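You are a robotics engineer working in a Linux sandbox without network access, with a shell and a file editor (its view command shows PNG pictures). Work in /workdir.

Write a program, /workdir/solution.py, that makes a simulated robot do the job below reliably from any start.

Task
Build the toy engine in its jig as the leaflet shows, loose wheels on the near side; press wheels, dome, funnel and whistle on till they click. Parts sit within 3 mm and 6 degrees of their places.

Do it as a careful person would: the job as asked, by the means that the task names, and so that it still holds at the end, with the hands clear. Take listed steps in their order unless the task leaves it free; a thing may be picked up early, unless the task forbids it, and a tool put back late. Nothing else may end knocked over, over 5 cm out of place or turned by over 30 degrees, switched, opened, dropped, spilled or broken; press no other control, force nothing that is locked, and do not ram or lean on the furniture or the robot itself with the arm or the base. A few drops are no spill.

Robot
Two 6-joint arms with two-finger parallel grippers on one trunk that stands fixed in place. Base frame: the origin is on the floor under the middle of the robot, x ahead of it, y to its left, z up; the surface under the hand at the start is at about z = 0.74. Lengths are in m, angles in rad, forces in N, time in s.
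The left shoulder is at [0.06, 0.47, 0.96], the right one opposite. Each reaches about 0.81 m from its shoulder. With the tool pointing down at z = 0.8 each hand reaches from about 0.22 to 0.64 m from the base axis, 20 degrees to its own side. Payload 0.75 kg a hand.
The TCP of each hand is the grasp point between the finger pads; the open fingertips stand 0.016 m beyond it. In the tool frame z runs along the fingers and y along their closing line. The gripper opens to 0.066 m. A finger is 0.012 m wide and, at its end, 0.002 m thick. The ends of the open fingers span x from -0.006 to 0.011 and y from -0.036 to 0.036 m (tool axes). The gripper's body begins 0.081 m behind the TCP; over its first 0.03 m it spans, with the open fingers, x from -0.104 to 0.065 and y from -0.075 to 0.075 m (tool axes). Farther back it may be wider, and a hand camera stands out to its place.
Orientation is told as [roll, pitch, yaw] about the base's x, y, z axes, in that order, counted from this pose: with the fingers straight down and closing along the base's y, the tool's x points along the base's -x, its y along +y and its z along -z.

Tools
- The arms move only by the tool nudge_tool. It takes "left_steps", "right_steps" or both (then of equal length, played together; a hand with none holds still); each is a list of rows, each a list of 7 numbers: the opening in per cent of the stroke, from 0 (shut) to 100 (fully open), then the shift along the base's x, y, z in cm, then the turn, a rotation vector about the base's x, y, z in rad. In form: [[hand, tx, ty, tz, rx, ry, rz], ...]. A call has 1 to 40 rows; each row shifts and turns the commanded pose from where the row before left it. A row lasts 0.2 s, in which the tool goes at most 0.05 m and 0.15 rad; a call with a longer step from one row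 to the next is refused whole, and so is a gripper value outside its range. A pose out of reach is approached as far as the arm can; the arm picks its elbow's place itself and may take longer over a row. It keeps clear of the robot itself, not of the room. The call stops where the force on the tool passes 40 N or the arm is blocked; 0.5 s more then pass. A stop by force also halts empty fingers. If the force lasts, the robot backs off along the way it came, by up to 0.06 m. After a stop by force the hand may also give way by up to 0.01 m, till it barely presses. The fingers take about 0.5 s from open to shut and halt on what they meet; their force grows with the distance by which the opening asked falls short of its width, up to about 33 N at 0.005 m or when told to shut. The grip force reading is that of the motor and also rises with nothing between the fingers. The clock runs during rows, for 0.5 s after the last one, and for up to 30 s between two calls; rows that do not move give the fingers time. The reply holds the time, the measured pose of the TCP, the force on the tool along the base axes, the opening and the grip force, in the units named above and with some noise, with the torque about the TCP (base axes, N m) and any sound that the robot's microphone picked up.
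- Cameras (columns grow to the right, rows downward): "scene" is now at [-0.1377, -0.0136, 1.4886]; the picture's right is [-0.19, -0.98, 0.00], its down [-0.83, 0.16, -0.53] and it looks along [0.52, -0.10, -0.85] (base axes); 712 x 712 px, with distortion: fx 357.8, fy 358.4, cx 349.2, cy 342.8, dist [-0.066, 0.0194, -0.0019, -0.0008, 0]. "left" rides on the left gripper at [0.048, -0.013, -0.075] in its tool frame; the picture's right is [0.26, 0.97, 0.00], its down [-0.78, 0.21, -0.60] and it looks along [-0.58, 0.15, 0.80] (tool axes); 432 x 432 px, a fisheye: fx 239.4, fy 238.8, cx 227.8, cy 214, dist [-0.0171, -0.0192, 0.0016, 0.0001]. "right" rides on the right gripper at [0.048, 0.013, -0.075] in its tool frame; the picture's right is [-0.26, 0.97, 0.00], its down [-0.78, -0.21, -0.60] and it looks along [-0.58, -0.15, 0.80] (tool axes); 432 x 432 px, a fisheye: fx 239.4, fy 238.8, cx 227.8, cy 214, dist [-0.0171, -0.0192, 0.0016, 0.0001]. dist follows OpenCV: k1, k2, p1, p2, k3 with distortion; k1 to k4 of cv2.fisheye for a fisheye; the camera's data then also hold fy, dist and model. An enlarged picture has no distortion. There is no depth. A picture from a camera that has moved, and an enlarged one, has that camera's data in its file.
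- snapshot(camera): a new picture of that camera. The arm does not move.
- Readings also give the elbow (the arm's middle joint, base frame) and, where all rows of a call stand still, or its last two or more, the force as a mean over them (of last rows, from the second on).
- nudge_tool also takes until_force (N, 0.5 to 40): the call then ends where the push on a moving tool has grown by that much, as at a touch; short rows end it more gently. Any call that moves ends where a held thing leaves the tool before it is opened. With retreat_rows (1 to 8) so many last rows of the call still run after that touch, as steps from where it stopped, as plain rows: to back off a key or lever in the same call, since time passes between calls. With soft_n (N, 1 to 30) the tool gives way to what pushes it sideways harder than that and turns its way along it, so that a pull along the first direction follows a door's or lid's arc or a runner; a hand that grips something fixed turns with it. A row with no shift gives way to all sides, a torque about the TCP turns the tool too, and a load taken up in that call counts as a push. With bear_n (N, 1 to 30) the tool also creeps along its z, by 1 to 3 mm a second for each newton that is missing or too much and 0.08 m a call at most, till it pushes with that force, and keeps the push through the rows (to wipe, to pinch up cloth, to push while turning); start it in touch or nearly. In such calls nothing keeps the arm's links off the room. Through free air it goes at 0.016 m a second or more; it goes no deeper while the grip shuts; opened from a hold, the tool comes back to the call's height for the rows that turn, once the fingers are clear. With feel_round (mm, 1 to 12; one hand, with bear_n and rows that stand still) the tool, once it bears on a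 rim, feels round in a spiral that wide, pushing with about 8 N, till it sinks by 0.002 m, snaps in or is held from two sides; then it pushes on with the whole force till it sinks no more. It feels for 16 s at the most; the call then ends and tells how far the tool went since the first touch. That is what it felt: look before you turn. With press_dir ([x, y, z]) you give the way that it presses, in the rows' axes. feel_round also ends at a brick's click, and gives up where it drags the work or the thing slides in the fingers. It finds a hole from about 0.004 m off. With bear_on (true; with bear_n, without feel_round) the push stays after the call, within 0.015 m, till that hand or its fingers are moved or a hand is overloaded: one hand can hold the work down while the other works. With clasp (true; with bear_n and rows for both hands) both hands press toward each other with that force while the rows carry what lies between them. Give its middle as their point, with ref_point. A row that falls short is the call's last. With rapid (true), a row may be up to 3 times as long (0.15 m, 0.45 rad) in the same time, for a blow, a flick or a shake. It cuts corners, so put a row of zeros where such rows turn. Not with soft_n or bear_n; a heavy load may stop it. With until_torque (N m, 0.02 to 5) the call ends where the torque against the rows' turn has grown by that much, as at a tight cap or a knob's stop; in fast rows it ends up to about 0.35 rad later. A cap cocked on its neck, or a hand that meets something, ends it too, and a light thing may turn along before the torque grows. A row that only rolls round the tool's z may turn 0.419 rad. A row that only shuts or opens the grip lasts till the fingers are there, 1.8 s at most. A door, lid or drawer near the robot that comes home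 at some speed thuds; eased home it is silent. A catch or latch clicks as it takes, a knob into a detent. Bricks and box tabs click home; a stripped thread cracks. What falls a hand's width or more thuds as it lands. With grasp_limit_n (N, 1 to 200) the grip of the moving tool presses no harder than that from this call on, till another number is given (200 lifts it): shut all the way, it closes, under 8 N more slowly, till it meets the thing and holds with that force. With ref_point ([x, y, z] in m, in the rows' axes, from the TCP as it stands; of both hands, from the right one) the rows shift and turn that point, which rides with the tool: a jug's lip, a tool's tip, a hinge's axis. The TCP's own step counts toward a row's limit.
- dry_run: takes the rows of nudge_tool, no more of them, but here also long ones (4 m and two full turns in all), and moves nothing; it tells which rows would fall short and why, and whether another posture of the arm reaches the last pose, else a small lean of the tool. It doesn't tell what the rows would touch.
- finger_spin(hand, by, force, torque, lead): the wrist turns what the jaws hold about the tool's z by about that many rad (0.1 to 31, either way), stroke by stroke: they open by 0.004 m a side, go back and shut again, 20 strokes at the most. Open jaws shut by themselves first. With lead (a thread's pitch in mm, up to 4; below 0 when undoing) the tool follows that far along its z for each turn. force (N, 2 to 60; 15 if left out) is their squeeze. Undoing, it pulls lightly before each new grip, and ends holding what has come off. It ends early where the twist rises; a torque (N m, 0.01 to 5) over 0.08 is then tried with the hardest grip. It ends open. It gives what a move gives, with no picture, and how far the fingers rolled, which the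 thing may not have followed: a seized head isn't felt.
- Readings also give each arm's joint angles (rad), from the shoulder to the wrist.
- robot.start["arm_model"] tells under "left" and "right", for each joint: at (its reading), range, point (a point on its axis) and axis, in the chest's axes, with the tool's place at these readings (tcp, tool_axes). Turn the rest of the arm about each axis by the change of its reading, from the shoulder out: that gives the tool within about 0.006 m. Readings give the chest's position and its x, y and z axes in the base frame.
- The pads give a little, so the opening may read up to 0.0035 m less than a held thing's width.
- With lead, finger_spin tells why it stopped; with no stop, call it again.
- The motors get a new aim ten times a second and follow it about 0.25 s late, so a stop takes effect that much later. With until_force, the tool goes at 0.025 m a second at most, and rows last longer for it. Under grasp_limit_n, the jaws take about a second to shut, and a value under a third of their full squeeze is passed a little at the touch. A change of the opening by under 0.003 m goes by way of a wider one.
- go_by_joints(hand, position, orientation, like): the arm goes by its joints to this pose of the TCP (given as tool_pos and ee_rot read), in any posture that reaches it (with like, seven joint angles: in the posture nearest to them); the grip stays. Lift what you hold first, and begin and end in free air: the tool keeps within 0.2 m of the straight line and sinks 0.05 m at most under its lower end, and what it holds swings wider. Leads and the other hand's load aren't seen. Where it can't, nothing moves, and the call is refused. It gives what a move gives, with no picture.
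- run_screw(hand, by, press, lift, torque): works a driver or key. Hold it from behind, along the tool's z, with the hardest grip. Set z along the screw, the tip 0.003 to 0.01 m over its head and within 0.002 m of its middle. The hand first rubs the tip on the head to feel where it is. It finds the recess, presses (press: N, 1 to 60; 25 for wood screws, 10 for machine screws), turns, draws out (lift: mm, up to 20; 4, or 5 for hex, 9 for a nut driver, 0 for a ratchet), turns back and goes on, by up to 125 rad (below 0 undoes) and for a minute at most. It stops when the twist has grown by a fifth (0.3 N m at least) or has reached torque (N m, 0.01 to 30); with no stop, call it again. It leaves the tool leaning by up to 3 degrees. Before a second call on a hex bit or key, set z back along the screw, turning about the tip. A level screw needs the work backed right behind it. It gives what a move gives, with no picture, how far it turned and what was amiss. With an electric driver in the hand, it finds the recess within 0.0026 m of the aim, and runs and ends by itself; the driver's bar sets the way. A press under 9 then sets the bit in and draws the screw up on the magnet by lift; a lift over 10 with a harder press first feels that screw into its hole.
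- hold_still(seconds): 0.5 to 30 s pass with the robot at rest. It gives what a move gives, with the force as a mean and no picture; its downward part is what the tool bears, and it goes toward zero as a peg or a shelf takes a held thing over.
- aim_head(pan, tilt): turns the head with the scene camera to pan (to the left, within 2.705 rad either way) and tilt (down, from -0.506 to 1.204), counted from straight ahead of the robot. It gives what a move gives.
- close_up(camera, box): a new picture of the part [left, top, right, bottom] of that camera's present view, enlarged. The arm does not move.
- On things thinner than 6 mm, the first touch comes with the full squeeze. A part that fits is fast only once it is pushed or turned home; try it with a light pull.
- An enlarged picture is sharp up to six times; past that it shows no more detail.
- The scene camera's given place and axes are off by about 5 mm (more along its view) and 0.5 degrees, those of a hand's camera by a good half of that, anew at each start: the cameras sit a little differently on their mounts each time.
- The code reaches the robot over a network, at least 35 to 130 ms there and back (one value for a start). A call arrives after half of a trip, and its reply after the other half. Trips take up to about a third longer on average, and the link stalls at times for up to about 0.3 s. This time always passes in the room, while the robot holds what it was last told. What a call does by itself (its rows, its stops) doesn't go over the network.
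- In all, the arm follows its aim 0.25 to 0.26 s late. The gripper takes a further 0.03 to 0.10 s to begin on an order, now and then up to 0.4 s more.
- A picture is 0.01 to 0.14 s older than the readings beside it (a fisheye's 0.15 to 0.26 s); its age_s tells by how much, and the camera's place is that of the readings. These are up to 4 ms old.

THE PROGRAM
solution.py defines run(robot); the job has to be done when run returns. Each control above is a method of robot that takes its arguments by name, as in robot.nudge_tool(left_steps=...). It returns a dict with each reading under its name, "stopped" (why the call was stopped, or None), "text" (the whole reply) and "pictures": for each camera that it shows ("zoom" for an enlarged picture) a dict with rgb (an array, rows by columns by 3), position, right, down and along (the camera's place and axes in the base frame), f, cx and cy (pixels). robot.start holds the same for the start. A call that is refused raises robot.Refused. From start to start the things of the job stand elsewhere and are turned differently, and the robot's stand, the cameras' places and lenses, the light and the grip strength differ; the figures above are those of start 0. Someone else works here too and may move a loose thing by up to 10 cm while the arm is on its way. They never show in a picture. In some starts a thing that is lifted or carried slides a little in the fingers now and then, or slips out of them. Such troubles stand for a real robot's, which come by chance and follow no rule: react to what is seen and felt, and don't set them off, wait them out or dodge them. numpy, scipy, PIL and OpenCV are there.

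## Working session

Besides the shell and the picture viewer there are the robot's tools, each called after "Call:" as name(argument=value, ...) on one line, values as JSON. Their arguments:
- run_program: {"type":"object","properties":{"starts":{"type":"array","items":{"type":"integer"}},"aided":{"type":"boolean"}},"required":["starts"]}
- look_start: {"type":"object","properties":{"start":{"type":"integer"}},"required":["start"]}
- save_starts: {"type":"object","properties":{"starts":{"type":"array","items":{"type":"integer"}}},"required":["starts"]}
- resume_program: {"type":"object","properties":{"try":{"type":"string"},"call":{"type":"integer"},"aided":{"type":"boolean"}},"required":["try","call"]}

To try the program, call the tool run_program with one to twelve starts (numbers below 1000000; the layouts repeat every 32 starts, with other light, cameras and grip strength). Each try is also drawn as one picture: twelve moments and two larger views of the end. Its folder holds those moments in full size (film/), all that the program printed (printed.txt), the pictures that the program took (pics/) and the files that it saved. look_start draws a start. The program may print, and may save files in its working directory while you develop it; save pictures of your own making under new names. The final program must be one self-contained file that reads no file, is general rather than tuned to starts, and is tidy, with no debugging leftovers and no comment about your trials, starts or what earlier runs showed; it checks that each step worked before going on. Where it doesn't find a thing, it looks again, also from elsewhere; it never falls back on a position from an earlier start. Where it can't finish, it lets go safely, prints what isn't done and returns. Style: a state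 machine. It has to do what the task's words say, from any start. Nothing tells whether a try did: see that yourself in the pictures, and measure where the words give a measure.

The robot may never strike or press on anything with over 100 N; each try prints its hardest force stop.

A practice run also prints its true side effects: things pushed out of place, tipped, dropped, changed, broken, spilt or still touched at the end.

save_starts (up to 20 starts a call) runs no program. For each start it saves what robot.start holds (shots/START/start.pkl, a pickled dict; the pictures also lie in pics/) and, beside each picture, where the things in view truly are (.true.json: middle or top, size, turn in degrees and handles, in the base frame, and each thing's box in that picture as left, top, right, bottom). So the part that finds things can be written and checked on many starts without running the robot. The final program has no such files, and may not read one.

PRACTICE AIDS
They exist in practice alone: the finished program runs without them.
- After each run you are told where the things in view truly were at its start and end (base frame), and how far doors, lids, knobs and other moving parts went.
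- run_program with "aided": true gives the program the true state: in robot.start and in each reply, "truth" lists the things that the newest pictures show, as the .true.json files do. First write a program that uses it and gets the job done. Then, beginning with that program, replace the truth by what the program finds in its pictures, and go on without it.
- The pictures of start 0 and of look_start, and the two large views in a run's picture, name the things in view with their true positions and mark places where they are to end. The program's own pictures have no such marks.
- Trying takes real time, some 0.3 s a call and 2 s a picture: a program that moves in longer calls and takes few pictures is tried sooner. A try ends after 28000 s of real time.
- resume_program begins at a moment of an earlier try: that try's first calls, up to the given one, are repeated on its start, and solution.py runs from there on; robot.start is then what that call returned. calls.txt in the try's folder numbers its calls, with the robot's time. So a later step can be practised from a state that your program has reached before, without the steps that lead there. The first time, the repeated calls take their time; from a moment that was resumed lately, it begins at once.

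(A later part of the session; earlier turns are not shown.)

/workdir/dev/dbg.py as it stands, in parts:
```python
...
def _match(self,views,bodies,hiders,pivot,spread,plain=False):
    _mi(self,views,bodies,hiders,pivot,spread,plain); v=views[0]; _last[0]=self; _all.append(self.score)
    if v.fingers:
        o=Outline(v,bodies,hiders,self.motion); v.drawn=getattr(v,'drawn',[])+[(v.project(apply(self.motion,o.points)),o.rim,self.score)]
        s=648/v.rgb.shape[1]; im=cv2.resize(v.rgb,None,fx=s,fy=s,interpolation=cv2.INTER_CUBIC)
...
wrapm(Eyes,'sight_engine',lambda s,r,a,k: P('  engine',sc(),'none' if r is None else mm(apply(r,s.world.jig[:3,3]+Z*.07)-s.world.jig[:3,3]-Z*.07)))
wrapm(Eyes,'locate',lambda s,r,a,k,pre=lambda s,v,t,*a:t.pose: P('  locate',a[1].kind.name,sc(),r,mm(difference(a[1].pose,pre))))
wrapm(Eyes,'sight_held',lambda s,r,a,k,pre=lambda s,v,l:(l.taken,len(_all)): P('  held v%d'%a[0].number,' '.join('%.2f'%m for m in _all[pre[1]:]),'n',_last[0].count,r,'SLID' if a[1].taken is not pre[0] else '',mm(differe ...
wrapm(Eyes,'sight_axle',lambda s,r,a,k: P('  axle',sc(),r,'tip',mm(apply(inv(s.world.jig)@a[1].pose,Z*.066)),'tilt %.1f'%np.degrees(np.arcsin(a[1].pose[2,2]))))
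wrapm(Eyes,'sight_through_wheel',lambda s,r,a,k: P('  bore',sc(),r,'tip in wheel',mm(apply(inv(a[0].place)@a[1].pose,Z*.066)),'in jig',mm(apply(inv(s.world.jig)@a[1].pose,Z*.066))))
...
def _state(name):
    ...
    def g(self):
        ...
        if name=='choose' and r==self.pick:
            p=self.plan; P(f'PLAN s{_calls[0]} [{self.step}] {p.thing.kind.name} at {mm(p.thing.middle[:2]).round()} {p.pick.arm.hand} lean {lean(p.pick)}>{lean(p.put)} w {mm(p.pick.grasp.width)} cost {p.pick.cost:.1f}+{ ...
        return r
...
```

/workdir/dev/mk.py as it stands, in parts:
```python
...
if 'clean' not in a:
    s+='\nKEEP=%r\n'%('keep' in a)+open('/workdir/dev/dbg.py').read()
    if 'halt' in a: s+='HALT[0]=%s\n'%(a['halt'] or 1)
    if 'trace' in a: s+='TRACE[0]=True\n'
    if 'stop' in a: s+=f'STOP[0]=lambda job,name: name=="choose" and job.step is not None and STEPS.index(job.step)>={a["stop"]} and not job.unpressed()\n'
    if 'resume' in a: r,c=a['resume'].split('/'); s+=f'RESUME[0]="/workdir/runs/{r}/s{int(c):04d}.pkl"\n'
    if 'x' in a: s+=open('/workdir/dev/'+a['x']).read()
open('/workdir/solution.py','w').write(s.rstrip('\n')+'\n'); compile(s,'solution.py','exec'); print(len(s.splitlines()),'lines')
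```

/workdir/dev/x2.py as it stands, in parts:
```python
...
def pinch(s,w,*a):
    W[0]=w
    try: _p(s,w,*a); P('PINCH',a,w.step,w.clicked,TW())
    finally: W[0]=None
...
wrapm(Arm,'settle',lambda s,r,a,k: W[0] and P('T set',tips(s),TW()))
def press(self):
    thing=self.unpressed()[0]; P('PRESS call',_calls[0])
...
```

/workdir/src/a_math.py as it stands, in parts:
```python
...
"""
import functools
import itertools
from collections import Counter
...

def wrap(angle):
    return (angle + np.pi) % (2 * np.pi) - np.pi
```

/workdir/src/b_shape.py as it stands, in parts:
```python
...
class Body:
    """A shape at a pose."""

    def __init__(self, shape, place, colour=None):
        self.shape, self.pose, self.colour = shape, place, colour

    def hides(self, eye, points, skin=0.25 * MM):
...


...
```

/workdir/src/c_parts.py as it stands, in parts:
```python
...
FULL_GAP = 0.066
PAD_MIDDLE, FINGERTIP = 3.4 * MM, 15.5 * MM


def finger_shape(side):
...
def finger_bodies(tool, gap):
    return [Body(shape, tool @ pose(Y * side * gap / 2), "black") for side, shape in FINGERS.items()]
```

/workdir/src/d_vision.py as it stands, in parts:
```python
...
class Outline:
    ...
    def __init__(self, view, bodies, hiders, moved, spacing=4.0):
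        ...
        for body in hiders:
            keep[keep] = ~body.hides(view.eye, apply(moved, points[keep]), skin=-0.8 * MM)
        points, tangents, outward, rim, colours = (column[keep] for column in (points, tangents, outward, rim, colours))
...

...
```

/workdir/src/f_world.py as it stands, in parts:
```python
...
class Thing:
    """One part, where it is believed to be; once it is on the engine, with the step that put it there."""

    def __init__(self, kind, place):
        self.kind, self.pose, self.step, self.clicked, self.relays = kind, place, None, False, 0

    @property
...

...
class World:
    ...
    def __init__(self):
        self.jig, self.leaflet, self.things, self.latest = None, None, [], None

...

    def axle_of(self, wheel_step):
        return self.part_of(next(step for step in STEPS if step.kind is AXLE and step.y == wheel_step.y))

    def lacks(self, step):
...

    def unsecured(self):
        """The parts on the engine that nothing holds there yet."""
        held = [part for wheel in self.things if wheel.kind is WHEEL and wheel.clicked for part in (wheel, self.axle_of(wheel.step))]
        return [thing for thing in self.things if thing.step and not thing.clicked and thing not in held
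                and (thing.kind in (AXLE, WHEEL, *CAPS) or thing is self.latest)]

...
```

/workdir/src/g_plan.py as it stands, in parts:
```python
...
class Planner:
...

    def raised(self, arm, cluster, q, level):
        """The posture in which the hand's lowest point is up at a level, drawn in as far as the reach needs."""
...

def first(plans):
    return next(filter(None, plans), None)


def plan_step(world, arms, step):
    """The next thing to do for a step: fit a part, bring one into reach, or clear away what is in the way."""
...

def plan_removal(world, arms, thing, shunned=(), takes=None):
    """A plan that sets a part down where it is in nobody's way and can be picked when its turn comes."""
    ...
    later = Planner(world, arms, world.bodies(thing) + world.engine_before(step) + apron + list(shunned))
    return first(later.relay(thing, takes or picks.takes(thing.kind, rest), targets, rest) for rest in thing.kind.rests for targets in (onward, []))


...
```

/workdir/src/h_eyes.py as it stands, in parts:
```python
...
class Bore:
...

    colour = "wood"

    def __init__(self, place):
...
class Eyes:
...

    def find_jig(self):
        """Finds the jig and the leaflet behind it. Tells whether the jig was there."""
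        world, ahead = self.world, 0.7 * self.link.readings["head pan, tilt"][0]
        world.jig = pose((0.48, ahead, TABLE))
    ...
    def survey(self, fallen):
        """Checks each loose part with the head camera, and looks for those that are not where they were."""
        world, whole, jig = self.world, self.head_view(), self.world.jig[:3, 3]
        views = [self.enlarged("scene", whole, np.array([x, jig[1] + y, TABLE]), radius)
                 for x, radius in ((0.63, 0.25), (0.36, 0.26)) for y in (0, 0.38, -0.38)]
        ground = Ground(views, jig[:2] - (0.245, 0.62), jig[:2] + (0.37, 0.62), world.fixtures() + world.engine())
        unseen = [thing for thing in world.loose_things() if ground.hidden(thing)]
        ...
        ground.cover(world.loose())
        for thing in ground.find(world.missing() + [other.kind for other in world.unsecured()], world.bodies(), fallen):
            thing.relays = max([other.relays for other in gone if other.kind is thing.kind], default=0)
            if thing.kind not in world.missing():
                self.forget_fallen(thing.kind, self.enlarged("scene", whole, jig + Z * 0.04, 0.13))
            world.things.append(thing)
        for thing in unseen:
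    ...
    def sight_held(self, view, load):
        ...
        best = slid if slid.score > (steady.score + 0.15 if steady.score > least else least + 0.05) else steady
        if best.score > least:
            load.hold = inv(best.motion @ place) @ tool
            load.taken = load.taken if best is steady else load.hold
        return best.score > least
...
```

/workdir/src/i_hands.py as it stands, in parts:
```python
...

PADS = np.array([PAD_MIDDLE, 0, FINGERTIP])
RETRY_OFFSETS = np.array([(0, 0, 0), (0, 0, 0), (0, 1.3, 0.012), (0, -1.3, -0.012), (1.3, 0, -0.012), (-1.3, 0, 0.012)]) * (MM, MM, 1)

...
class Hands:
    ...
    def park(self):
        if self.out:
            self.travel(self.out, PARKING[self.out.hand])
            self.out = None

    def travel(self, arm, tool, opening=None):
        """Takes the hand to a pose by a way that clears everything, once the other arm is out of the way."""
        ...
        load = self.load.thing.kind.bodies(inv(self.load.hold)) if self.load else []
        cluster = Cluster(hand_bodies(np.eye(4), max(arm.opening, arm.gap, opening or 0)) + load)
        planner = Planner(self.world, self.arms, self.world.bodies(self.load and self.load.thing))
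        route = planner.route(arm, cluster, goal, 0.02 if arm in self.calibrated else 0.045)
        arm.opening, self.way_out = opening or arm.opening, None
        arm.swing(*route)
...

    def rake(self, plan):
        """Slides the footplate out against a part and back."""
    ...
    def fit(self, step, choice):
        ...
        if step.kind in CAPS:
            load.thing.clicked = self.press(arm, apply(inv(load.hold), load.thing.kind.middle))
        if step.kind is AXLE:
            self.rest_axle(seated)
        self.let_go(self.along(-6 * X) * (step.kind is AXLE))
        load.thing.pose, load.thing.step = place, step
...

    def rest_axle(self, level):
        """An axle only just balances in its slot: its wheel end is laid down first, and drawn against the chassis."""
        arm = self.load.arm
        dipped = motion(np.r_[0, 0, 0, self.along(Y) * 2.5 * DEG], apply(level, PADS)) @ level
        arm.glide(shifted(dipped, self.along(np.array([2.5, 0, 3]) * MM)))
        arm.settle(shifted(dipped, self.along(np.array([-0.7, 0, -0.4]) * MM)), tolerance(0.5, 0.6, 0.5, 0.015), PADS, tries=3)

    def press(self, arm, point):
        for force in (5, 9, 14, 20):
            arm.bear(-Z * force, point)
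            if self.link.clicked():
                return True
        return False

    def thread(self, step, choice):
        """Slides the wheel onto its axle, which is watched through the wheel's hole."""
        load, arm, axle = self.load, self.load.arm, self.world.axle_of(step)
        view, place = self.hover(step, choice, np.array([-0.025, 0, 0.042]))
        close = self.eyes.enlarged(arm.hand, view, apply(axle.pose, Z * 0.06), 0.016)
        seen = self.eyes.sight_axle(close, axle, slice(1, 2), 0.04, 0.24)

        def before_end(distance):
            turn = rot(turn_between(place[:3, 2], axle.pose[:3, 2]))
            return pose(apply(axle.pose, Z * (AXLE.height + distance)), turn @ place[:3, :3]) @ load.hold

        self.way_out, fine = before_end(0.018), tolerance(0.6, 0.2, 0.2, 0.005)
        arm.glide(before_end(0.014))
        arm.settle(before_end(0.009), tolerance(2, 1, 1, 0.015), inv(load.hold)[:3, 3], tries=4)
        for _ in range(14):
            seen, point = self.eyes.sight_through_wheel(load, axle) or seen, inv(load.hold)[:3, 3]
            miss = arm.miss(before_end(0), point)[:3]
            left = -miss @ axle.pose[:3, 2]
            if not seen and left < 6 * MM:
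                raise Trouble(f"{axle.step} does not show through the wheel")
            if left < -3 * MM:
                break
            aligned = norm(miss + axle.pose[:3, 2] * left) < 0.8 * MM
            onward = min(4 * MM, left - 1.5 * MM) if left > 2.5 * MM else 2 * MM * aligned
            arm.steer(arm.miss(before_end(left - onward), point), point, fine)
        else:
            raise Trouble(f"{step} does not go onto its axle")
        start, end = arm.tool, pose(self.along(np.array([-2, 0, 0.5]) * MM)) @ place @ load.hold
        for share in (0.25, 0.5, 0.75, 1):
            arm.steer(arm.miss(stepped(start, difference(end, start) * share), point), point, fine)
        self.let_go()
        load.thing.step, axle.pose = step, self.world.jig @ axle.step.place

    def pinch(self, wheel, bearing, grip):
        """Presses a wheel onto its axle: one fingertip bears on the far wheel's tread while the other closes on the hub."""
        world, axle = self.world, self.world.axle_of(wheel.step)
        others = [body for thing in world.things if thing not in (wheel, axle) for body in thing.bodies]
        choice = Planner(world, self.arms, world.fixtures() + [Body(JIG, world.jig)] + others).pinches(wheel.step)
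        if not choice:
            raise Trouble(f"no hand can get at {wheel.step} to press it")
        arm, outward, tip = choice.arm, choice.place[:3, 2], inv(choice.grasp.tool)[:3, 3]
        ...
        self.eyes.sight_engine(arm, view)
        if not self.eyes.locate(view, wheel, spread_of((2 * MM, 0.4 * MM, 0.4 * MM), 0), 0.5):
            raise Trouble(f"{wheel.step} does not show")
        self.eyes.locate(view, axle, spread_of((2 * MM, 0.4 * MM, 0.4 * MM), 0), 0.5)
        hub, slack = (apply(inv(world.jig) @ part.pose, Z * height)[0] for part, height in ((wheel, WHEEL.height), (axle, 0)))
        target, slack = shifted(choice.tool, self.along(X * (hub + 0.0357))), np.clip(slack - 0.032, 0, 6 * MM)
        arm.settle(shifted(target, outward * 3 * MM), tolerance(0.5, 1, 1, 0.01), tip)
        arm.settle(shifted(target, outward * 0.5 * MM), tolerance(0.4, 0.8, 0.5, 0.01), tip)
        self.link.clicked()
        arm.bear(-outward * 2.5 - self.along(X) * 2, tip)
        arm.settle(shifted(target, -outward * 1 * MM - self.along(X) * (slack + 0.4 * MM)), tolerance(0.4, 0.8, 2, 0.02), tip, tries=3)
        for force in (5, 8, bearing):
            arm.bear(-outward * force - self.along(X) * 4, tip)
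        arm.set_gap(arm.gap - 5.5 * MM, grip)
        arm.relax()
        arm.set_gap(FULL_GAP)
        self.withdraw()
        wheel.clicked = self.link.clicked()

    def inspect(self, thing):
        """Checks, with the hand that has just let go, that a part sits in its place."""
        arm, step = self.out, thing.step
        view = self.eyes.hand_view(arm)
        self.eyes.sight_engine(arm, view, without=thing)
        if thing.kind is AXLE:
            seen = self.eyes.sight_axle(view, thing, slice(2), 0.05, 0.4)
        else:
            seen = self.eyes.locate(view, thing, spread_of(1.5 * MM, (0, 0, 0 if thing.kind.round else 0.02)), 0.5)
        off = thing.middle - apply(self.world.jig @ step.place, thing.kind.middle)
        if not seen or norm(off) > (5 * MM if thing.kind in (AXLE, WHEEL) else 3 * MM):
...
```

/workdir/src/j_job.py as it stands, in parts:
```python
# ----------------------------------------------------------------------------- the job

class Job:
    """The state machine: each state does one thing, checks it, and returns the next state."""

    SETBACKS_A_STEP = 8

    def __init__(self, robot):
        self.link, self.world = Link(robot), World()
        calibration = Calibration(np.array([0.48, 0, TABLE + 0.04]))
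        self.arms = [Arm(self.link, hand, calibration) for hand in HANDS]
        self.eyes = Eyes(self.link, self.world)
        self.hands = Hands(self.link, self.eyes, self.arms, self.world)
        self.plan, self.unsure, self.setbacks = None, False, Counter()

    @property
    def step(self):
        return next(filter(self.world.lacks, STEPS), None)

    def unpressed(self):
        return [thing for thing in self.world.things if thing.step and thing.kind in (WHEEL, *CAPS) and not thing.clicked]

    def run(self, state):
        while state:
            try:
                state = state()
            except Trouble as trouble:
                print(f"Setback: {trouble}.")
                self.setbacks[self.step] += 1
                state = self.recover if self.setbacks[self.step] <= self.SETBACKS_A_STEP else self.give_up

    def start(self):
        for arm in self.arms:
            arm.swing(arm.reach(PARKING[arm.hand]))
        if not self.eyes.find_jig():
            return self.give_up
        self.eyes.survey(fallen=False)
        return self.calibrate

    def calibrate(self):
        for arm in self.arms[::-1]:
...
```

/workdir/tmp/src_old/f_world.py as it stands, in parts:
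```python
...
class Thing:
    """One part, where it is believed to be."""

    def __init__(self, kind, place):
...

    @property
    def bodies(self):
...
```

View /workdir/tmp/m.png

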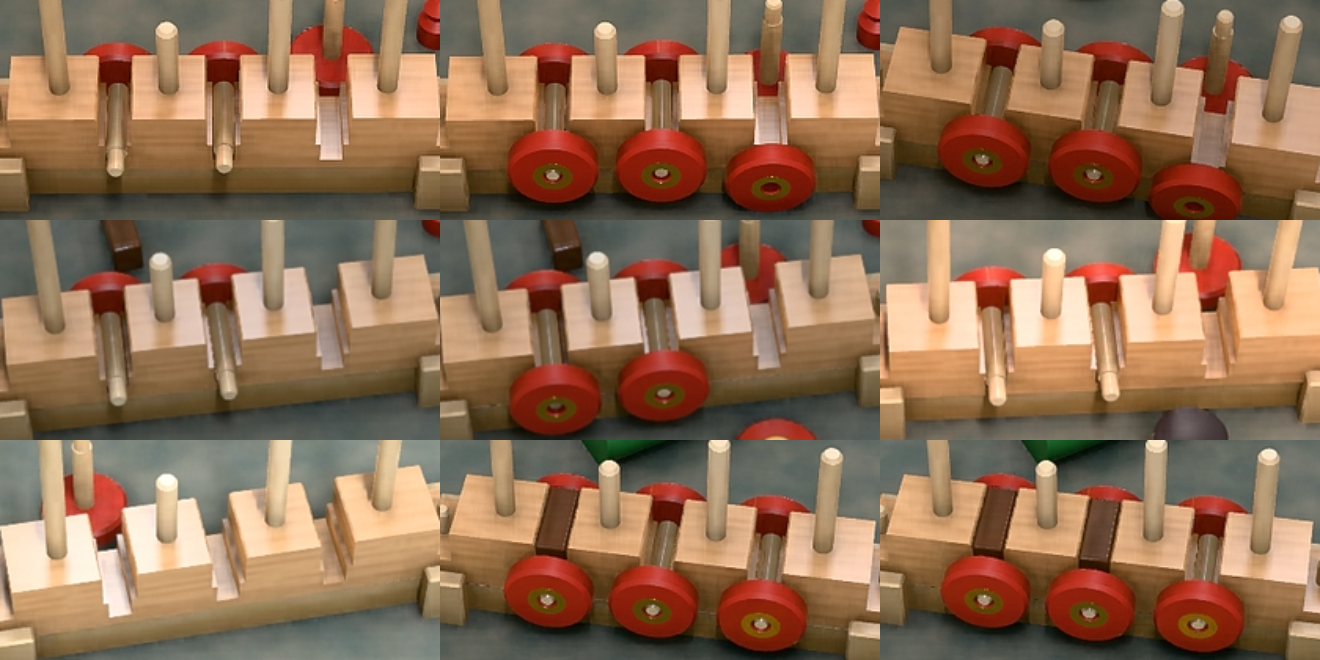

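```bash
cd /workdir; cp -r src tmp/src_042; cat > tmp/e.py <<'EOF'
import sys; sys.path.insert(0,'/workdir/dev')
from ed import *
sub('a','import functools\n','import contextlib\nimport functools\n')
sub('a','''def wrap(angle):
    return (angle + np.pi) % (2 * np.pi) - np.pi
''','''def first(options):
    return next(filter(None, options), None)
''')
sub('g','''def first(plans):
    return next(filter(None, plans), None)


''','')
sub('b','''    """A shape at a pose."""

    def __init__(self, shape, place, colour=None):
        self.shape, self.pose, self.colour = shape, place, colour
''','''    """A shape at a pose. What shows within the margin about it is not relied on."""

    def __init__(self, shape, place, colour=None, margin=0.0):
        self.shape, self.pose, self.colour, self.margin = shape, place, colour, margin
''')
sub('c','''side * gap / 2), "black") for''','''side * gap / 2), "black", margin=0.9 * MM) for''')
sub('d','skin=-0.8 * MM)','skin=0.1 * MM - body.margin)')
sub('h','''    colour = "wood"
''','''    colour, margin = "wood", 0.0
''')
# world
sub('f','''    """One part, where it is believed to be; once it is on the engine, with the step that put it there."""

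    def __init__(self, kind, place):
        self.kind, self.pose, self.step, self.clicked, self.relays = kind, place, None, False, 0
''','''    """One part, where it is believed to be.

    On the engine it has the step that put it there, and it is home once it has clicked or is known to be right down."""

    def __init__(self, kind, place, step=None):
        self.kind, self.pose, self.step, self.home, self.relays, self.presses = kind, place, step, False, 0, 0
''')
sub('f','self.jig, self.leaflet, self.things, self.latest = None, None, [], None','self.jig, self.leaflet, self.things = None, None, []')
sub('f','''    def axle_of(self, wheel_step):
        return self.part_of(next(step for step in STEPS if step.kind is AXLE and step.y == wheel_step.y))
''','''    def in_line(self, kind, step):
        """The part of a kind that is on the engine in line with a step's place."""
        return first(thing for thing in self.things if thing.kind is kind and thing.step and thing.step.y == step.y)

    @property
    def next_step(self):
        return next(filter(self.lacks, STEPS), None)
''')
method('f','unsecured','''
    def unsecured(self):
        """The parts on the engine that are not home yet, axles last."""
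        return sorted((thing for thing in self.things if thing.step and not thing.home), key=lambda thing: (thing.kind is AXLE, abs(thing.step.y)))
''')
# eyes
sub('h','''        world, whole, jig = self.world, self.head_view(), self.world.jig[:3, 3]
''','''        world, whole, jig = self.world, self.head_view(), self.world.jig[:3, 3]
        if fallen:
            self.review(whole)
''')
sub('h','''ground.find(world.missing() + [other.kind for other in world.unsecured()], world.bodies(), fallen)''','''ground.find(world.missing(), world.bodies(), fallen)''')
sub('h','''            if thing.kind not in world.missing():
                self.forget_fallen(thing.kind, self.enlarged("scene", whole, jig + Z * 0.04, 0.13))
''','')
method('h','forget_fallen','''
    def review(self, whole):
        """Sees whether the parts that are not home are still on the engine, and whether a lost one fell into its place."""
        world, step = self.world, self.world.next_step
        view = self.enlarged("scene", whole, world.jig[:3, 3] + Z * 0.07, 0.15)
        if step and step.kind in world.missing():
            world.things.append(Thing(step.kind, world.jig @ step.place, step))
        for thing in world.unsecured():
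            if not (thing.kind is AXLE and world.in_line(WHEEL, thing.step) or self.sight_seated(view, thing)):
                world.things.remove(thing)
''')
method('h','locate','''
    def locate(self, view, thing, spread, least=0.62, farthest=np.inf):
        """Matches a part where it is believed to be. Tells whether it was there."""
        match = Match([view], thing.bodies, view.fingers + self.world.bodies(thing), thing.middle, spread)
        if match.score < least or match.count < 12 or np.abs(match.amounts).max() > farthest:
            return False
        thing.pose = match.motion @ thing.pose
        return True

    def sight_seated(self, view, thing):
        """Matches a part on the engine, in its place or short of it. Tells whether it was there."""
        if thing.kind is AXLE:
            return self.sight_axle(view, thing, 0.42)
        spreads = [(2, 0.6, 0.8)] if thing.kind is WHEEL else [(0.8, 0.6, 1.5), (0.8, 0.6, 7)]
        return any(self.locate(view, thing, spread_of(np.array(spread) * MM, 0), 0.6, farthest=3.5) for spread in spreads)
''')
method('h','sight_axle','''
    def sight_axle(self, view, axle, least):
        """Matches an axle's shaft in its slot, where it tips over the chassis' far edge. Tells whether it was there."""
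        motions = np.array([[0.6 * MM, 0, 0, 0, 0, 0], [0.7 * MM, 0, 0, 0, 0.045, 0], [0, 0.4 * MM, 0, 0, 0, 0],
                            [0, 0, 0, 0, 0, 0.01], [0, 0, 0.2 * MM, 0, 0, 0]]).T
        match = Match([view], axle.bodies[1:], view.fingers + self.world.bodies(axle),
                      apply(self.world.jig, (0.02, axle.step.y, 0.028)), np.kron(np.eye(2), self.world.jig[:3, :3]) @ motions, plain=True)
        if match.score > least:
            axle.pose = match.motion @ axle.pose
        return match.score > least
''')
sub('h','''        if best.score > least:
            load.hold = inv(best.motion @ place) @ tool
''','''        if best.score > (least if kind is AXLE or best is not steady else 0.85):
            load.hold = inv(best.motion @ place) @ tool
''')
sub('h','''    def find_jig(self):
        """Finds the jig and the leaflet behind it. Tells whether the jig was there."""
''','''    def find_jig(self):
        """Finds the jig where the head looks, and the leaflet behind it. Tells whether the jig was there."""
''')
# planner
sub('g','''    def raised(self, arm''','''    def pokes(self, thing, hub, radius, stroke):
        """The best pose in which the shut fingers end a stroke against a part, with their tips at a radius above a hub."""
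        part, options, best = Cluster(thing.bodies), [], None
        for arm, lean, tilt, quarter in itertools.product(self.arms, np.arange(-36, 37, 12) * DEG, np.arange(0, 37, 12) * DEG, range(4)):
            leaning = self.world.jig[:3, :3] @ rot(X * lean)
            turn = leaning @ rot(-Y * tilt) @ rot(Z * quarter * np.pi / 2) @ DOWN
            tool = pose(hub + leaning[:, 2] * radius - turn @ PADS, turn)
            options.append((posture_costs(arm, tool[None], Z * 0.03)[0], arm, tool))
        for cost, arm, tool in sorted(options, key=lambda option: option[0]):
            if cost >= (best.cost if best else np.inf):
                break
            backs = (back for back in np.arange(0, 0.012, 0.5 * MM)
                     if part.clearance(hand_cluster(0), shifted(tool, -unit(stroke) * back), 0.01) > 0)
            if (back := next(backs, None)) is not None:
                end = shifted(tool, -unit(stroke) * back)
                cost += (back / 0.005) ** 2 + self.crowding(arm, 0, [end, shifted(end, -stroke), shifted(end, Z * 0.03 - stroke)])
                best = cheapest([best, Choice(cost, arm, Grasp(np.eye(4), 0, 0), end)])
        return best

    def raised(self, arm''')
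sub('c','''PAD_MIDDLE, FINGERTIP = 3.4 * MM, 15.5 * MM
''','''PAD_MIDDLE, FINGERTIP = 3.4 * MM, 15.5 * MM
PADS = np.array([PAD_MIDDLE, 0, FINGERTIP])
''')
sub('i','''PADS = np.array([PAD_MIDDLE, 0, FINGERTIP])
''','')
sub('g','''def plan_removal(world, arms, thing, shunned=(), takes=None):''','''def plan_removal(world, arms, thing, shunned=()):''')
sub('g','''later.relay(thing, takes or picks.takes(thing.kind, rest), targets, rest) for rest in thing.kind.rests for targets in (onward, []))
''','''later.relay(thing, picks.takes(thing.kind, rest), targets, rest) for rest in thing.kind.rests for targets in (onward, []))


def plan_unloading(world, arms, thing, take):
    """A plan that sets down a held part: so that it stands if that can be done, or else just as it hangs."""
    planner, hanging = Planner(world, arms, world.bodies(thing)), thing.kind.resting(thing.pose)
    rests = thing.kind.rests + [shifted(hanging, Z * height) for height in (0, 0.008, 0.02)]
    return first(planner.relay(thing, [take], [], rest) for rest in rests)
''')
# hands
sub('i','''max(arm.opening, arm.gap, opening or 0))''','''max(arm.opening, arm.gap, opening))''')
sub('i','''        arm.opening, self.way_out = opening or arm.opening, None''','''        arm.opening, self.way_out = opening, None''')
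sub('i','''    def travel(self, arm, tool, opening=None):''','''    def travel(self, arm, tool, opening=0.0):''')
sub('i','''self.travel(self.out, PARKING[self.out.hand])''','''self.travel(self.out, PARKING[self.out.hand], self.out.opening)''')
sub('i','''load.thing.clicked = self.press(''','''load.thing.home = self.press(''')
sub('i','''self.let_go(self.along(-6 * X) * (step.kind is AXLE))''','''self.let_go(self.along(-3 * X) * (step.kind is AXLE))''')
method('i','rest_axle','''
    def rest_axle(self, level):
        """An axle only just balances in its slot: its wheel end is laid down first, and drawn against the chassis."""
        arm = self.load.arm
        dipped = shifted(motion(np.r_[0, 0, 0, self.along(Y) * 2.5 * DEG], apply(level, PADS)) @ level, Z * 1.4 * MM)
        arm.glide(shifted(dipped, self.along(np.array([2.5, 0, 1.5]) * MM)))
        arm.advance(dipped, PADS, self.along(-X), -4 * MM, 2 * MM, 5 * MM)
''')
method('i','press','''
    def press(self, arm, point):
        """Bears down harder and harder. Tells whether something has clicked."""
        for force in (5, 9, 14, 20):
            arm.bear(-Z * force, point)
            if self.link.clicked():
                return True
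        return False
''')
method('i','thread','''
    def thread(self, step, choice):
        """Slides the wheel onto its axle, which is watched through the wheel's hole."""
        load, arm, axle = self.load, self.load.arm, self.world.in_line(AXLE, step)
        view, place = self.hover(step, choice, np.array([-0.025, 0, 0.042]))
        seen = self.eyes.sight_axle(self.eyes.enlarged(arm.hand, view, apply(axle.pose, Z * 0.06), 0.016), axle, 0.3)

        def before_end(distance):
            turn = rot(turn_between(place[:3, 2], axle.pose[:3, 2]))
            return pose(apply(axle.pose, Z * (AXLE.height + distance)), turn @ place[:3, :3]) @ load.hold

        self.way_out, fine = before_end(0.018), tolerance(0.6, 0.2, 0.2, 0.005)
        arm.glide(before_end(0.014))
        arm.settle(before_end(0.009), tolerance(2, 1, 1, 0.015), inv(load.hold)[:3, 3], tries=4)
        for allowed in np.linspace(0.45, 1.4, 10) * MM:
            seen, point = self.eyes.sight_through_wheel(load, axle) or seen, inv(load.hold)[:3, 3]
            miss, way = arm.miss(before_end(0), point)[:3], -axle.pose[:3, 2]
            left = miss @ way
            if seen and left < 3.5 * MM and norm(miss - way * left) < allowed:
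                break
            arm.steer(arm.miss(before_end(max(left - 4 * MM, 2.3 * MM)), point), point, fine)
        else:
            raise Trouble(f"{step} does not line up with its axle")
        arm.steer(0.5 * np.r_[miss - way * left, 0, 0, 0], point, fine, way * (left + 3.5 * MM))
        start, end = arm.tool, pose(self.along(np.array([-2.3, 0, 0.5]) * MM)) @ place @ load.hold
        for share in (0.3, 0.65, 1):
            arm.steer(arm.miss(stepped(start, difference(end, start) * share), point), point, fine)
        self.let_go()
        load.thing.pose, load.thing.step, axle.pose = place, step, self.world.jig @ axle.step.place

    def poke(self, thing, hub, radius, stroke):
        """Pushes a part toward its place with the shut fingers, and stays there. Tells how far short they came to rest."""
        thing.pose = self.world.jig @ thing.step.place
        choice = Planner(self.world, self.arms, self.world.bodies(thing)).pokes(thing, apply(thing.pose, hub), radius, stroke)
        if not choice:
            return None
        arm, start = choice.arm, shifted(choice.tool, -stroke)
        self.travel(arm, shifted(start, Z * 0.025))
        self.way_out = arm.tool
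        self.eyes.sight_engine(arm, self.eyes.hand_view(arm), without=thing)
        arm.glide(shifted(start, Z * 5 * MM))
        arm.settle(start, tolerance(1.5, 1.5, 1, 0.03), PADS, tries=3)
        arm.advance(choice.tool, PADS, unit(stroke), -4 * MM, 3 * MM, 4.5 * MM)
        return arm.miss(choice.tool, PADS)[:3] @ unit(stroke)

    def push_flush(self, axle):
        """Pushes an axle in till its fixed wheel lies against the chassis."""
        if self.poke(axle, np.zeros(3), 0.015, self.along(-X * 0.011)) is not None:
            self.out.relax()
            self.out.shift(self.along(X * 4 * MM))
            self.withdraw()

    def push_down(self, thing):
        """Pushes a part down from above, beside the peg if that stands out of it."""
        top = Z * thing.kind.height + X * 0.013 * (thing.kind in (SMOKEBOX, CAB, ROOF))
        high = max(0, thing.middle[2] - apply(self.world.jig @ thing.step.place, thing.kind.middle)[2])
        self.link.clicked()
        if (short := self.poke(thing, top, 0, -Z * (high + 8 * MM))) is None:
            raise Trouble(f"no hand can get at {thing.step} to press it")
        thing.home = self.press(self.out, PADS) if thing.kind in CAPS else short < 2 * MM
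        self.out.relax()
        self.withdraw()
''')
sub('i','''        world, axle = self.world, self.world.axle_of(wheel.step)
''','''        world, axle = self.world, self.world.in_line(AXLE, wheel.step)
''')
sub('i','''        if not self.eyes.locate(view, wheel, spread_of((2 * MM, 0.4 * MM, 0.4 * MM), 0), 0.5):
            raise Trouble(f"{wheel.step} does not show")
        self.eyes.locate(view, axle, spread_of((2 * MM, 0.4 * MM, 0.4 * MM), 0), 0.5)
        hub, slack = (apply(inv(world.jig) @ part.pose, Z * height)[0] for part, height in ((wheel, WHEEL.height), (axle, 0)))
        target, slack = shifted(choice.tool, self.along(X * (hub + 0.0357))), np.clip(slack - 0.032, 0, 6 * MM)
''','''        wheel.pose = world.jig @ shifted(wheel.step.place, -X * 2 * MM)
        if not self.eyes.locate(view, wheel, spread_of((2 * MM, 0.4 * MM, 0.4 * MM), 0), 0.5):
            raise Trouble(f"{wheel.step} does not show")
        hub = apply(inv(world.jig) @ wheel.pose, Z * WHEEL.height)[0]
        target = shifted(choice.tool, self.along(X * (hub + 0.0357)))
''')
sub('i','''        arm.bear(-outward * 2.5 - self.along(X) * 2, tip)
        arm.settle(shifted(target, -outward * 1 * MM - self.along(X) * (slack + 0.4 * MM)), tolerance(0.4, 0.8, 2, 0.02), tip, tries=3)
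        for force in (5, 8, bearing):
            arm.bear(-outward * force - self.along(X) * 4, tip)
        arm.set_gap(arm.gap - 5.5 * MM, grip)
''','''        for force, drag in ((2.5, 2), (5, 4), (8, 5), (bearing, 5.5)):
            arm.bear(-outward * force - self.along(X) * drag, tip)
        arm.set_gap(arm.gap - 6.5 * MM, grip)
''')
sub('i','''        wheel.clicked = self.link.clicked()''','''        wheel.home = axle.home = self.link.clicked()''')
method('i','inspect','''
    def inspect(self, thing):
        """Checks, with the hand that has just let go, that a part is on the engine, and whether it is right down."""
        view, level = self.eyes.hand_view(self.out), thing.middle[2]
        self.eyes.sight_engine(self.out, view, without=thing)
        if not (thing.home or self.eyes.sight_seated(view, thing)):
            raise Trouble(f"{thing.step} does not show in its place")
        if thing.kind not in (AXLE, WHEEL, *CAPS):
            thing.home = thing.middle[2] < level + 2.5 * MM
''')
open('/workdir/src/j_job.py','w').write('''# ----------------------------------------------------------------------------- the job

SETBACKS_A_STEP = 8
PINCH_FORCES = ((12, 9), (18, 14), (22, 16))


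class Job:
    """The state machine: each state does one thing, checks it, and returns the next state."""

    def __init__(self, robot):
        self.link, self.world = Link(robot), World()
        calibration = Calibration(np.array([0.48, 0, TABLE + 0.04]))
        self.arms = [Arm(self.link, hand, calibration) for hand in HANDS]
        self.eyes = Eyes(self.link, self.world)
        self.hands = Hands(self.link, self.eyes, self.arms, self.world)
        self.plan, self.unsure, self.setbacks = None, False, Counter()

    def run(self, state):
        while state:
            try:
                state = state()
            except Trouble as trouble:
                print(f"Setback: {trouble}.")
                self.setbacks[self.world.next_step] += 1
                state = self.recover if self.setbacks[self.world.next_step] <= SETBACKS_A_STEP else self.give_up

    def start(self):
        """Clears the view and finds the jig, turning the head if need be, and then the parts."""
        for arm in self.arms:
            arm.swing(arm.reach(PARKING[arm.hand]))
        for pan in (None, 0.0, 0.3, -0.3):
            if pan is not None:
                self.link.call("aim_head", pan=pan, tilt=1.0)
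            if self.eyes.find_jig():
                self.eyes.survey(fallen=False)
                return self.calibrate
        self.world.jig = None
        raise Trouble("the jig is not to be seen")

    def calibrate(self):
        for arm in self.arms[::-1]:
            if arm not in self.hands.calibrated:
                self.hands.calibrate(arm)
        self.hands.sweep(fallen=False)
        return self.choose

    def choose(self):
        world, step = self.world, self.world.next_step
        if len(self.hands.calibrated) < len(self.arms):
            return self.calibrate
        if self.unsure:
            return self.survey
        if world.unsecured() and not any(map(world.lacks, STEPS[:6])):
            return self.press
        if step is None:
            return self.finish
        self.plan = (step is STEPS[0] or step.kind is PLATE) and plan_ahead(world, self.arms, step) or plan_step(world, self.arms, step)
        if not self.plan:
            raise Trouble(f"there is no way to fit {step}")
        return self.pick

    def pick(self):
        if not self.hands.grasp(self.plan.thing, self.plan.pick):
            return self.choose
        if self.plan.raked:
            return self.rake
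        self.hands.withdraw()
        return self.fit if self.plan.step else self.set_down

    def set_down(self):
        self.hands.set_down(self.plan.put)
        return self.choose

    def rake(self):
        self.hands.rake(self.plan)
        return self.survey

    def fit(self):
        (self.hands.thread if self.plan.step.kind is WHEEL else self.hands.fit)(self.plan.step, self.plan.put)
        return self.inspect

    def inspect(self):
        self.hands.inspect(self.plan.thing)
        return self.choose

    def press(self):
        """Presses home a part that has not clicked or is not right down, harder at each try."""
        thing = self.world.unsecured()[0]
        thing.presses += 1
        if thing.kind is WHEEL:
            self.hands.push_flush(self.world.in_line(AXLE, thing.step))
            self.hands.pinch(thing, *PINCH_FORCES[min(thing.presses, len(PINCH_FORCES)) - 1])
        else:
            self.hands.push_down(thing)
        if not thing.home and thing.presses > 1:
            raise Trouble(f"{thing.step} does not go home")
        return self.choose

    def survey(self):
        self.hands.park()
        self.eyes.survey(fallen=True)
        self.hands.sweep(fallen=True)
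        self.unsure = False
        return self.choose

    def recover(self):
        """Backs the hand out, and puts down what it still holds."""
        if self.world.jig is None:
            return self.start
        self.unsure = True
        self.hands.unload()
        return self.choose

    def finish(self):
        self.hands.park()
        whole = self.eyes.head_view()
        view = self.eyes.enlarged("scene", whole, self.world.jig[:3, 3] + Z * 0.08, 0.15)
        unseen = [str(thing.step) for thing in self.world.things if thing.kind in (WHEEL, *CAPS) and not self.eyes.sight_seated(view, thing)]
        print("The engine is built." if not unseen else f"All is fitted, but the last picture does not confirm {', '.join(unseen)}.")

    def give_up(self):
        """Lets go safely and tells what is not done."""
        for action in (self.hands.unload, self.hands.unload, self.hands.park) if self.world.jig is not None else ():
            with contextlib.suppress(Trouble):
                action()
        print("Not done:", ", ".join(str(step) for step in STEPS if self.world.lacks(step) or not self.world.part_of(step).home))


def run(robot):
    job = Job(robot)
    job.run(job.start)
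''')
sub('i','''    def rake(self, plan):''','''    def unload(self):
        """Backs the hand out and sets down what it holds; a part that has left the fingers counts as missing."""
        self.withdraw()
        load = self.load
        if load and not load.firm:
            self.load = None
            self.world.things.remove(load.thing)
        elif load:
            load.thing.pose = load.place
            plan = plan_unloading(self.world, self.arms, load.thing, Choice(0, load.arm, load.grasp.slid(load.hold), load.place))
            if not plan:
                raise Trouble(f"there is no place to put the {load.thing.kind.name} down")
            self.set_down(plan.put)

    def rake(self, plan):''')
EOF
python3 tmp/e.py; grep -n 'wrap(\|clicked\b' src/*.py | grep -v 'link.clicked' ; grep -n 'self.travel' src/i_hands.py | cut -c1-150
python3 - <<'EOF'
s=open('/workdir/dev/dbg.py').read()
s=s.replace("pre=lambda s,v,t,*a:t.pose","pre=lambda s,v,t,*a,**k:t.pose").replace("[{self.step}]","[{self.world.next_step}]")
s=s.replace("    if v.fingers:\n","    if v.fingers or bodies[0].colour!='white' and len(views)==1 and spread.shape[1] in (3,5) and abs(spread[2]).max()>0:\n")
s+='''wrapm(Hands,'poke',lambda s,r,a,k: P('  poke',a[0].step,s.out.hand,round(np.degrees(np.arccos(-s.out.tool[2,2]))),None if r is None else mm(r)))
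wrapm(Eyes,'review',lambda s,r,a,k: P('  review: unsecured',[str(t.step) for t in s.world.unsecured()]))
'''
open('/workdir/dev/dbg.py','w').write(s)
s=open('/workdir/dev/mk.py').read()
s=s.replace('job.step is not None and STEPS.index(job.step)>={a["stop"]} and not job.unpressed()','job.world.next_step is not None and STEPS.index(job.world.next_step)>={a["stop"]} and ({a["stop"]}<6 or not job.world.unsecured())')
s=s.replace("if 'x' in a: s+=open('/workdir/dev/'+a['x']).read()","for x in a.get('x','').split(',') if 'x' in a else (): s+=open('/workdir/dev/'+x).read()")
open('/workdir/dev/mk.py','w').write(s)
s=open('/workdir/dev/x2.py').read()
i,j=s.index('def press(self)'),s.index('def TT(')
s=(s[:i]+s[j:]).replace('w.clicked','w.home')
s+='''_pf=Hands.push_flush
def push_flush(s,a):
    W[0]=a
    try: P('T before flush',TW()); _pf(s,a); P('T after flush',TW())
    finally: W[0]=None
Hands.push_flush=push_flush
'''
open('/workdir/dev/x2.py','w').write(s)
EOF
cat > dev/x3.py <<'EOF'
def AX():
    j=_J[0]; p=apply(j.world.jig,(0,j.plan.step.y,.033)); t=[x for x in j.link.readings['truth'] if 'axle' in x['name'] and abs(x['centre'][1]-p[1])<.03]
    if not t: return (0,0,0)
    x=min(t,key=lambda x:norm(np.array(x['centre'])[:2]-p[:2]-(.02,0))); return (round(x['centre'][0]*1e3),round(x['centre'][2]*1e3),x['tilt'])
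_ra=Hands.rest_axle; REPS=3
def rest_axle(s,level):
    arm=s.load.arm; rnd=np.random.default_rng(_calls[0]); lag=lambda: mm(apply(s.calibration.tool(s.hand,arm.goal) if 0 else arm.calibration.tool(arm.hand,arm.goal),PADS)-apply(arm.tool,PADS))
    place=level@inv(s.load.hold)
    for k in range(REPS+1):
        pad=lambda: mm(apply(arm.tool,PADS)-apply(level,PADS))
        c=_calls[0]; _ra(s,level); log=[arm.hand[0],_calls[0]-c,pad(),'lag',lag(),AX()]
        if k==REPS: P('RELEASE',*log); return
        arm.bear(s.along(-3*X),PADS); log+=[AX()]; p0=pad()
        arm.set_gap(.022); b=AX(); P('RELEASE',*log,'>',b,'jump',(pad()-p0).round(1))
        if b[2]<78: s.way_out=arm.tool@BACK; s.load=None; s.world.things.remove(_J[0].plan.thing); raise Trouble('fell')
        t=shifted(level,s.along(X*(.02*np.radians(90-b[2]))+Z*(.05*np.radians(90-b[2])))); t=motion(np.r_[0,0,0,s.along(Y)*(90-b[2])*DEG],apply(t,PADS))@t; arm.glide(shifted(t,Z*.004)); arm.settle(t,tolerance(.7,.6,.5,.02),PADS,3); arm.set_gap(0)
        arm.glide(shifted(level,Z*.005+s.along(X*.0025))); place=s.look(place)[1]
        level=place@s.load.hold
        arm.settle(shifted(level,Z*.003+s.along(X*.0025)),tolerance(.7,.6,.7,.02),PADS,3)
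Hands.rest_axle=rest_axle
EOF
python3 dev/mk.py halt=5 stop=7 x=x2.py,x3.py
cat > dev/rev.py <<'EOF'
exec(open('/workdir/dev/lib.py').read())
M=[]; _mi=Match.__init__
def _m(s,*a,**k): _mi(s,*a,**k); M.append('%.2f/%d'%(s.score,s.count)+'(%.1f)'%np.abs(s.amounts).max())
Match.__init__=_m
for run,call,placed in (('042_start15',225,3),('042_start15',560,6),('042_start5',469,6),('042_start13',143,2),('042_start13',489,6),('042_start9',227,3),('042_start4',103,1),('042_start7',492,7),('042_start7',531,9)):
    w=World(); w.jig=pickle.load(open(f'/workdir/runs/{run}/world.pkl','rb'))[0]
    ns=names_of(run); sc=[i for i,n in enumerate(ns) if n.endswith('scene') and i+6<len(ns) and ns[i+6].endswith('zoom') and ns[i+1].endswith('zoom') and ns[i+3].endswith('zoom')]
    i=min(sc,key=lambda i:abs(int(ns[i][:-6])-call*1.07)); whole=View(load(run,ns[i])); whole.balance(w.mat_points()); p=load(run,ns[i+4]); v=View(p); v.balance(w.mat_points(),whole.mat)
    w.things=[Thing(s.kind,w.jig@s.place,s) for s in STEPS[:placed]]; e=Eyes(None,w); out=[]
    for t in w.unsecured():
        if t.kind is AXLE and w.in_line(WHEEL,t.step): continue
        M.clear(); r=e.sight_seated(v,t); out.append(t.kind.name[0]+'%+d'%(t.step.y/MM)+' '+'+'.join(M)+('' if r else ' NO'))
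        if not r: w.things.remove(t)
    print(run[4:],'; '.join(out))
EOF
python3 dev/rev.py
```

```text
src/e_arm.py:164:    def clicked(self):
src/f_world.py:6:    On the engine it has the step that put it there, and it is home once it has clicked or is known to be right down."""
src/i_hands.py:255:        """Bears down harder and harder. Tells whether something has clicked."""
src/j_job.py:87:        """Presses home a part that has not clicked or is not right down, harder at each try."""
34:            self.travel(self.out, PARKING[self.out.hand], self.out.opening)
75:                self.travel(arm, postures.pop(max(range(len(postures)), key=worth))[1], opening=gap)
90:                    self.travel(arm, min(postures, key=lambda posture: unit(posture[2])[2])[1], opening=FULL_GAP)
96:        self.travel(arm, shifted(choice.tool @ BACK, Z * 0.025), opening=grasp.opening)
157:        self.travel(arm, pose(Z * 0.035) @ choice.place @ load.hold)
198:            self.travel(load.arm, pose(self.along(offset)) @ place @ load.hold)
298:        self.travel(arm, shifted(start, Z * 0.025))
332:        self.travel(arm, shifted(choice.tool, outward * 0.025), opening=FULL_GAP)
2491 lines
start15 a+0 0.93/87(2.6); a+52 0.88/83(2.7); a-52 0.48/102(2.3)
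start15 w+0 0.98/43(1.2); w+52 0.99/42(0.9); w-52 0.94/41(5.7) NO; a-52 0.25/104(1.3) NO
start5 w+0 1.00/42(2.1); w+52 1.00/42(0.9); w-52 0.75/43(3.9) NO; a-52 0.23/106(1.3) NO
start13 a+0 0.87/106(3.6); a+52 0.90/105(3.8)
start13 w+0 0.98/42(3.7) NO; w+52 1.00/43(3.7) NO; w-52 0.20/42(1.2) NO; a+0 0.47/82(2.9); a+52 0.41/83(3.3) NO; a-52 0.39/82(3.9) NO
start9 a+0 0.90/88(3.7); a+52 0.84/105(3.3); a-52 0.55/82(2.8)
start4 a+52 0.38/81(2.8) NO
start7 w+0 0.99/38(1.3); w+52 1.00/41(0.6); w-52 0.98/42(1.3); k+52 0.95/17(0.5)
start7 w+0 0.98/41(2.1); k+0 0.90/9(1.1)+0.87/10(1.4) NO; w+52 0.98/41(1.5); w-52 0.99/42(1.0); k+52 0.97/18(1.5); k-52 0.84/16(1.3)
```

```bash
cd /workdir && ls && wc -l src/* && ls dev && ls runs | tail -12
```

```text
dev
pics
runs
shots
solution.py
src
start0
tmp
    90 src/a_math.py
   160 src/b_shape.py
   189 src/c_parts.py
   281 src/d_vision.py
   303 src/e_arm.py
   191 src/f_world.py
   439 src/g_plan.py
   186 src/h_eyes.py
   362 src/i_hands.py
   131 src/j_job.py
  2332 total
an5.py
an6.py
an7.py
ax.py
base0.py
build.py
col.py
col2.py
col3.py
col4.py
dbg.py
det.py
det2.py
e1.py
e10.py
e11.py
e12.py
e13.py
e14.py
e15.py
e16.py
e17.py
e18.py
e19.py
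e2.py
e20.py
e21.py
e3.py
e4.py
e5.py
e6.py
e7.py
e8.py
e9.py
ed.py
fitjig.py
fr.py
fr2.py
fr3.py
kin.py
kin2.py
kin3.py
kin4.py
lib.py
log.sh
meas.py
mfing.py
mfing2.py
mfing3.py
mfing4.py
mjig.py
mk.py
mont.py
mparts.py
plan_test.py
replay.py
rev.py
sk.py
sum.sh
tip.py
x1.py
x2.py
x3.py
041_start4
041_start5
041_start7
041_start9
042_start13
042_start15
042_start4
042_start5
042_start7
042_start9
043_start4
043_start9
```

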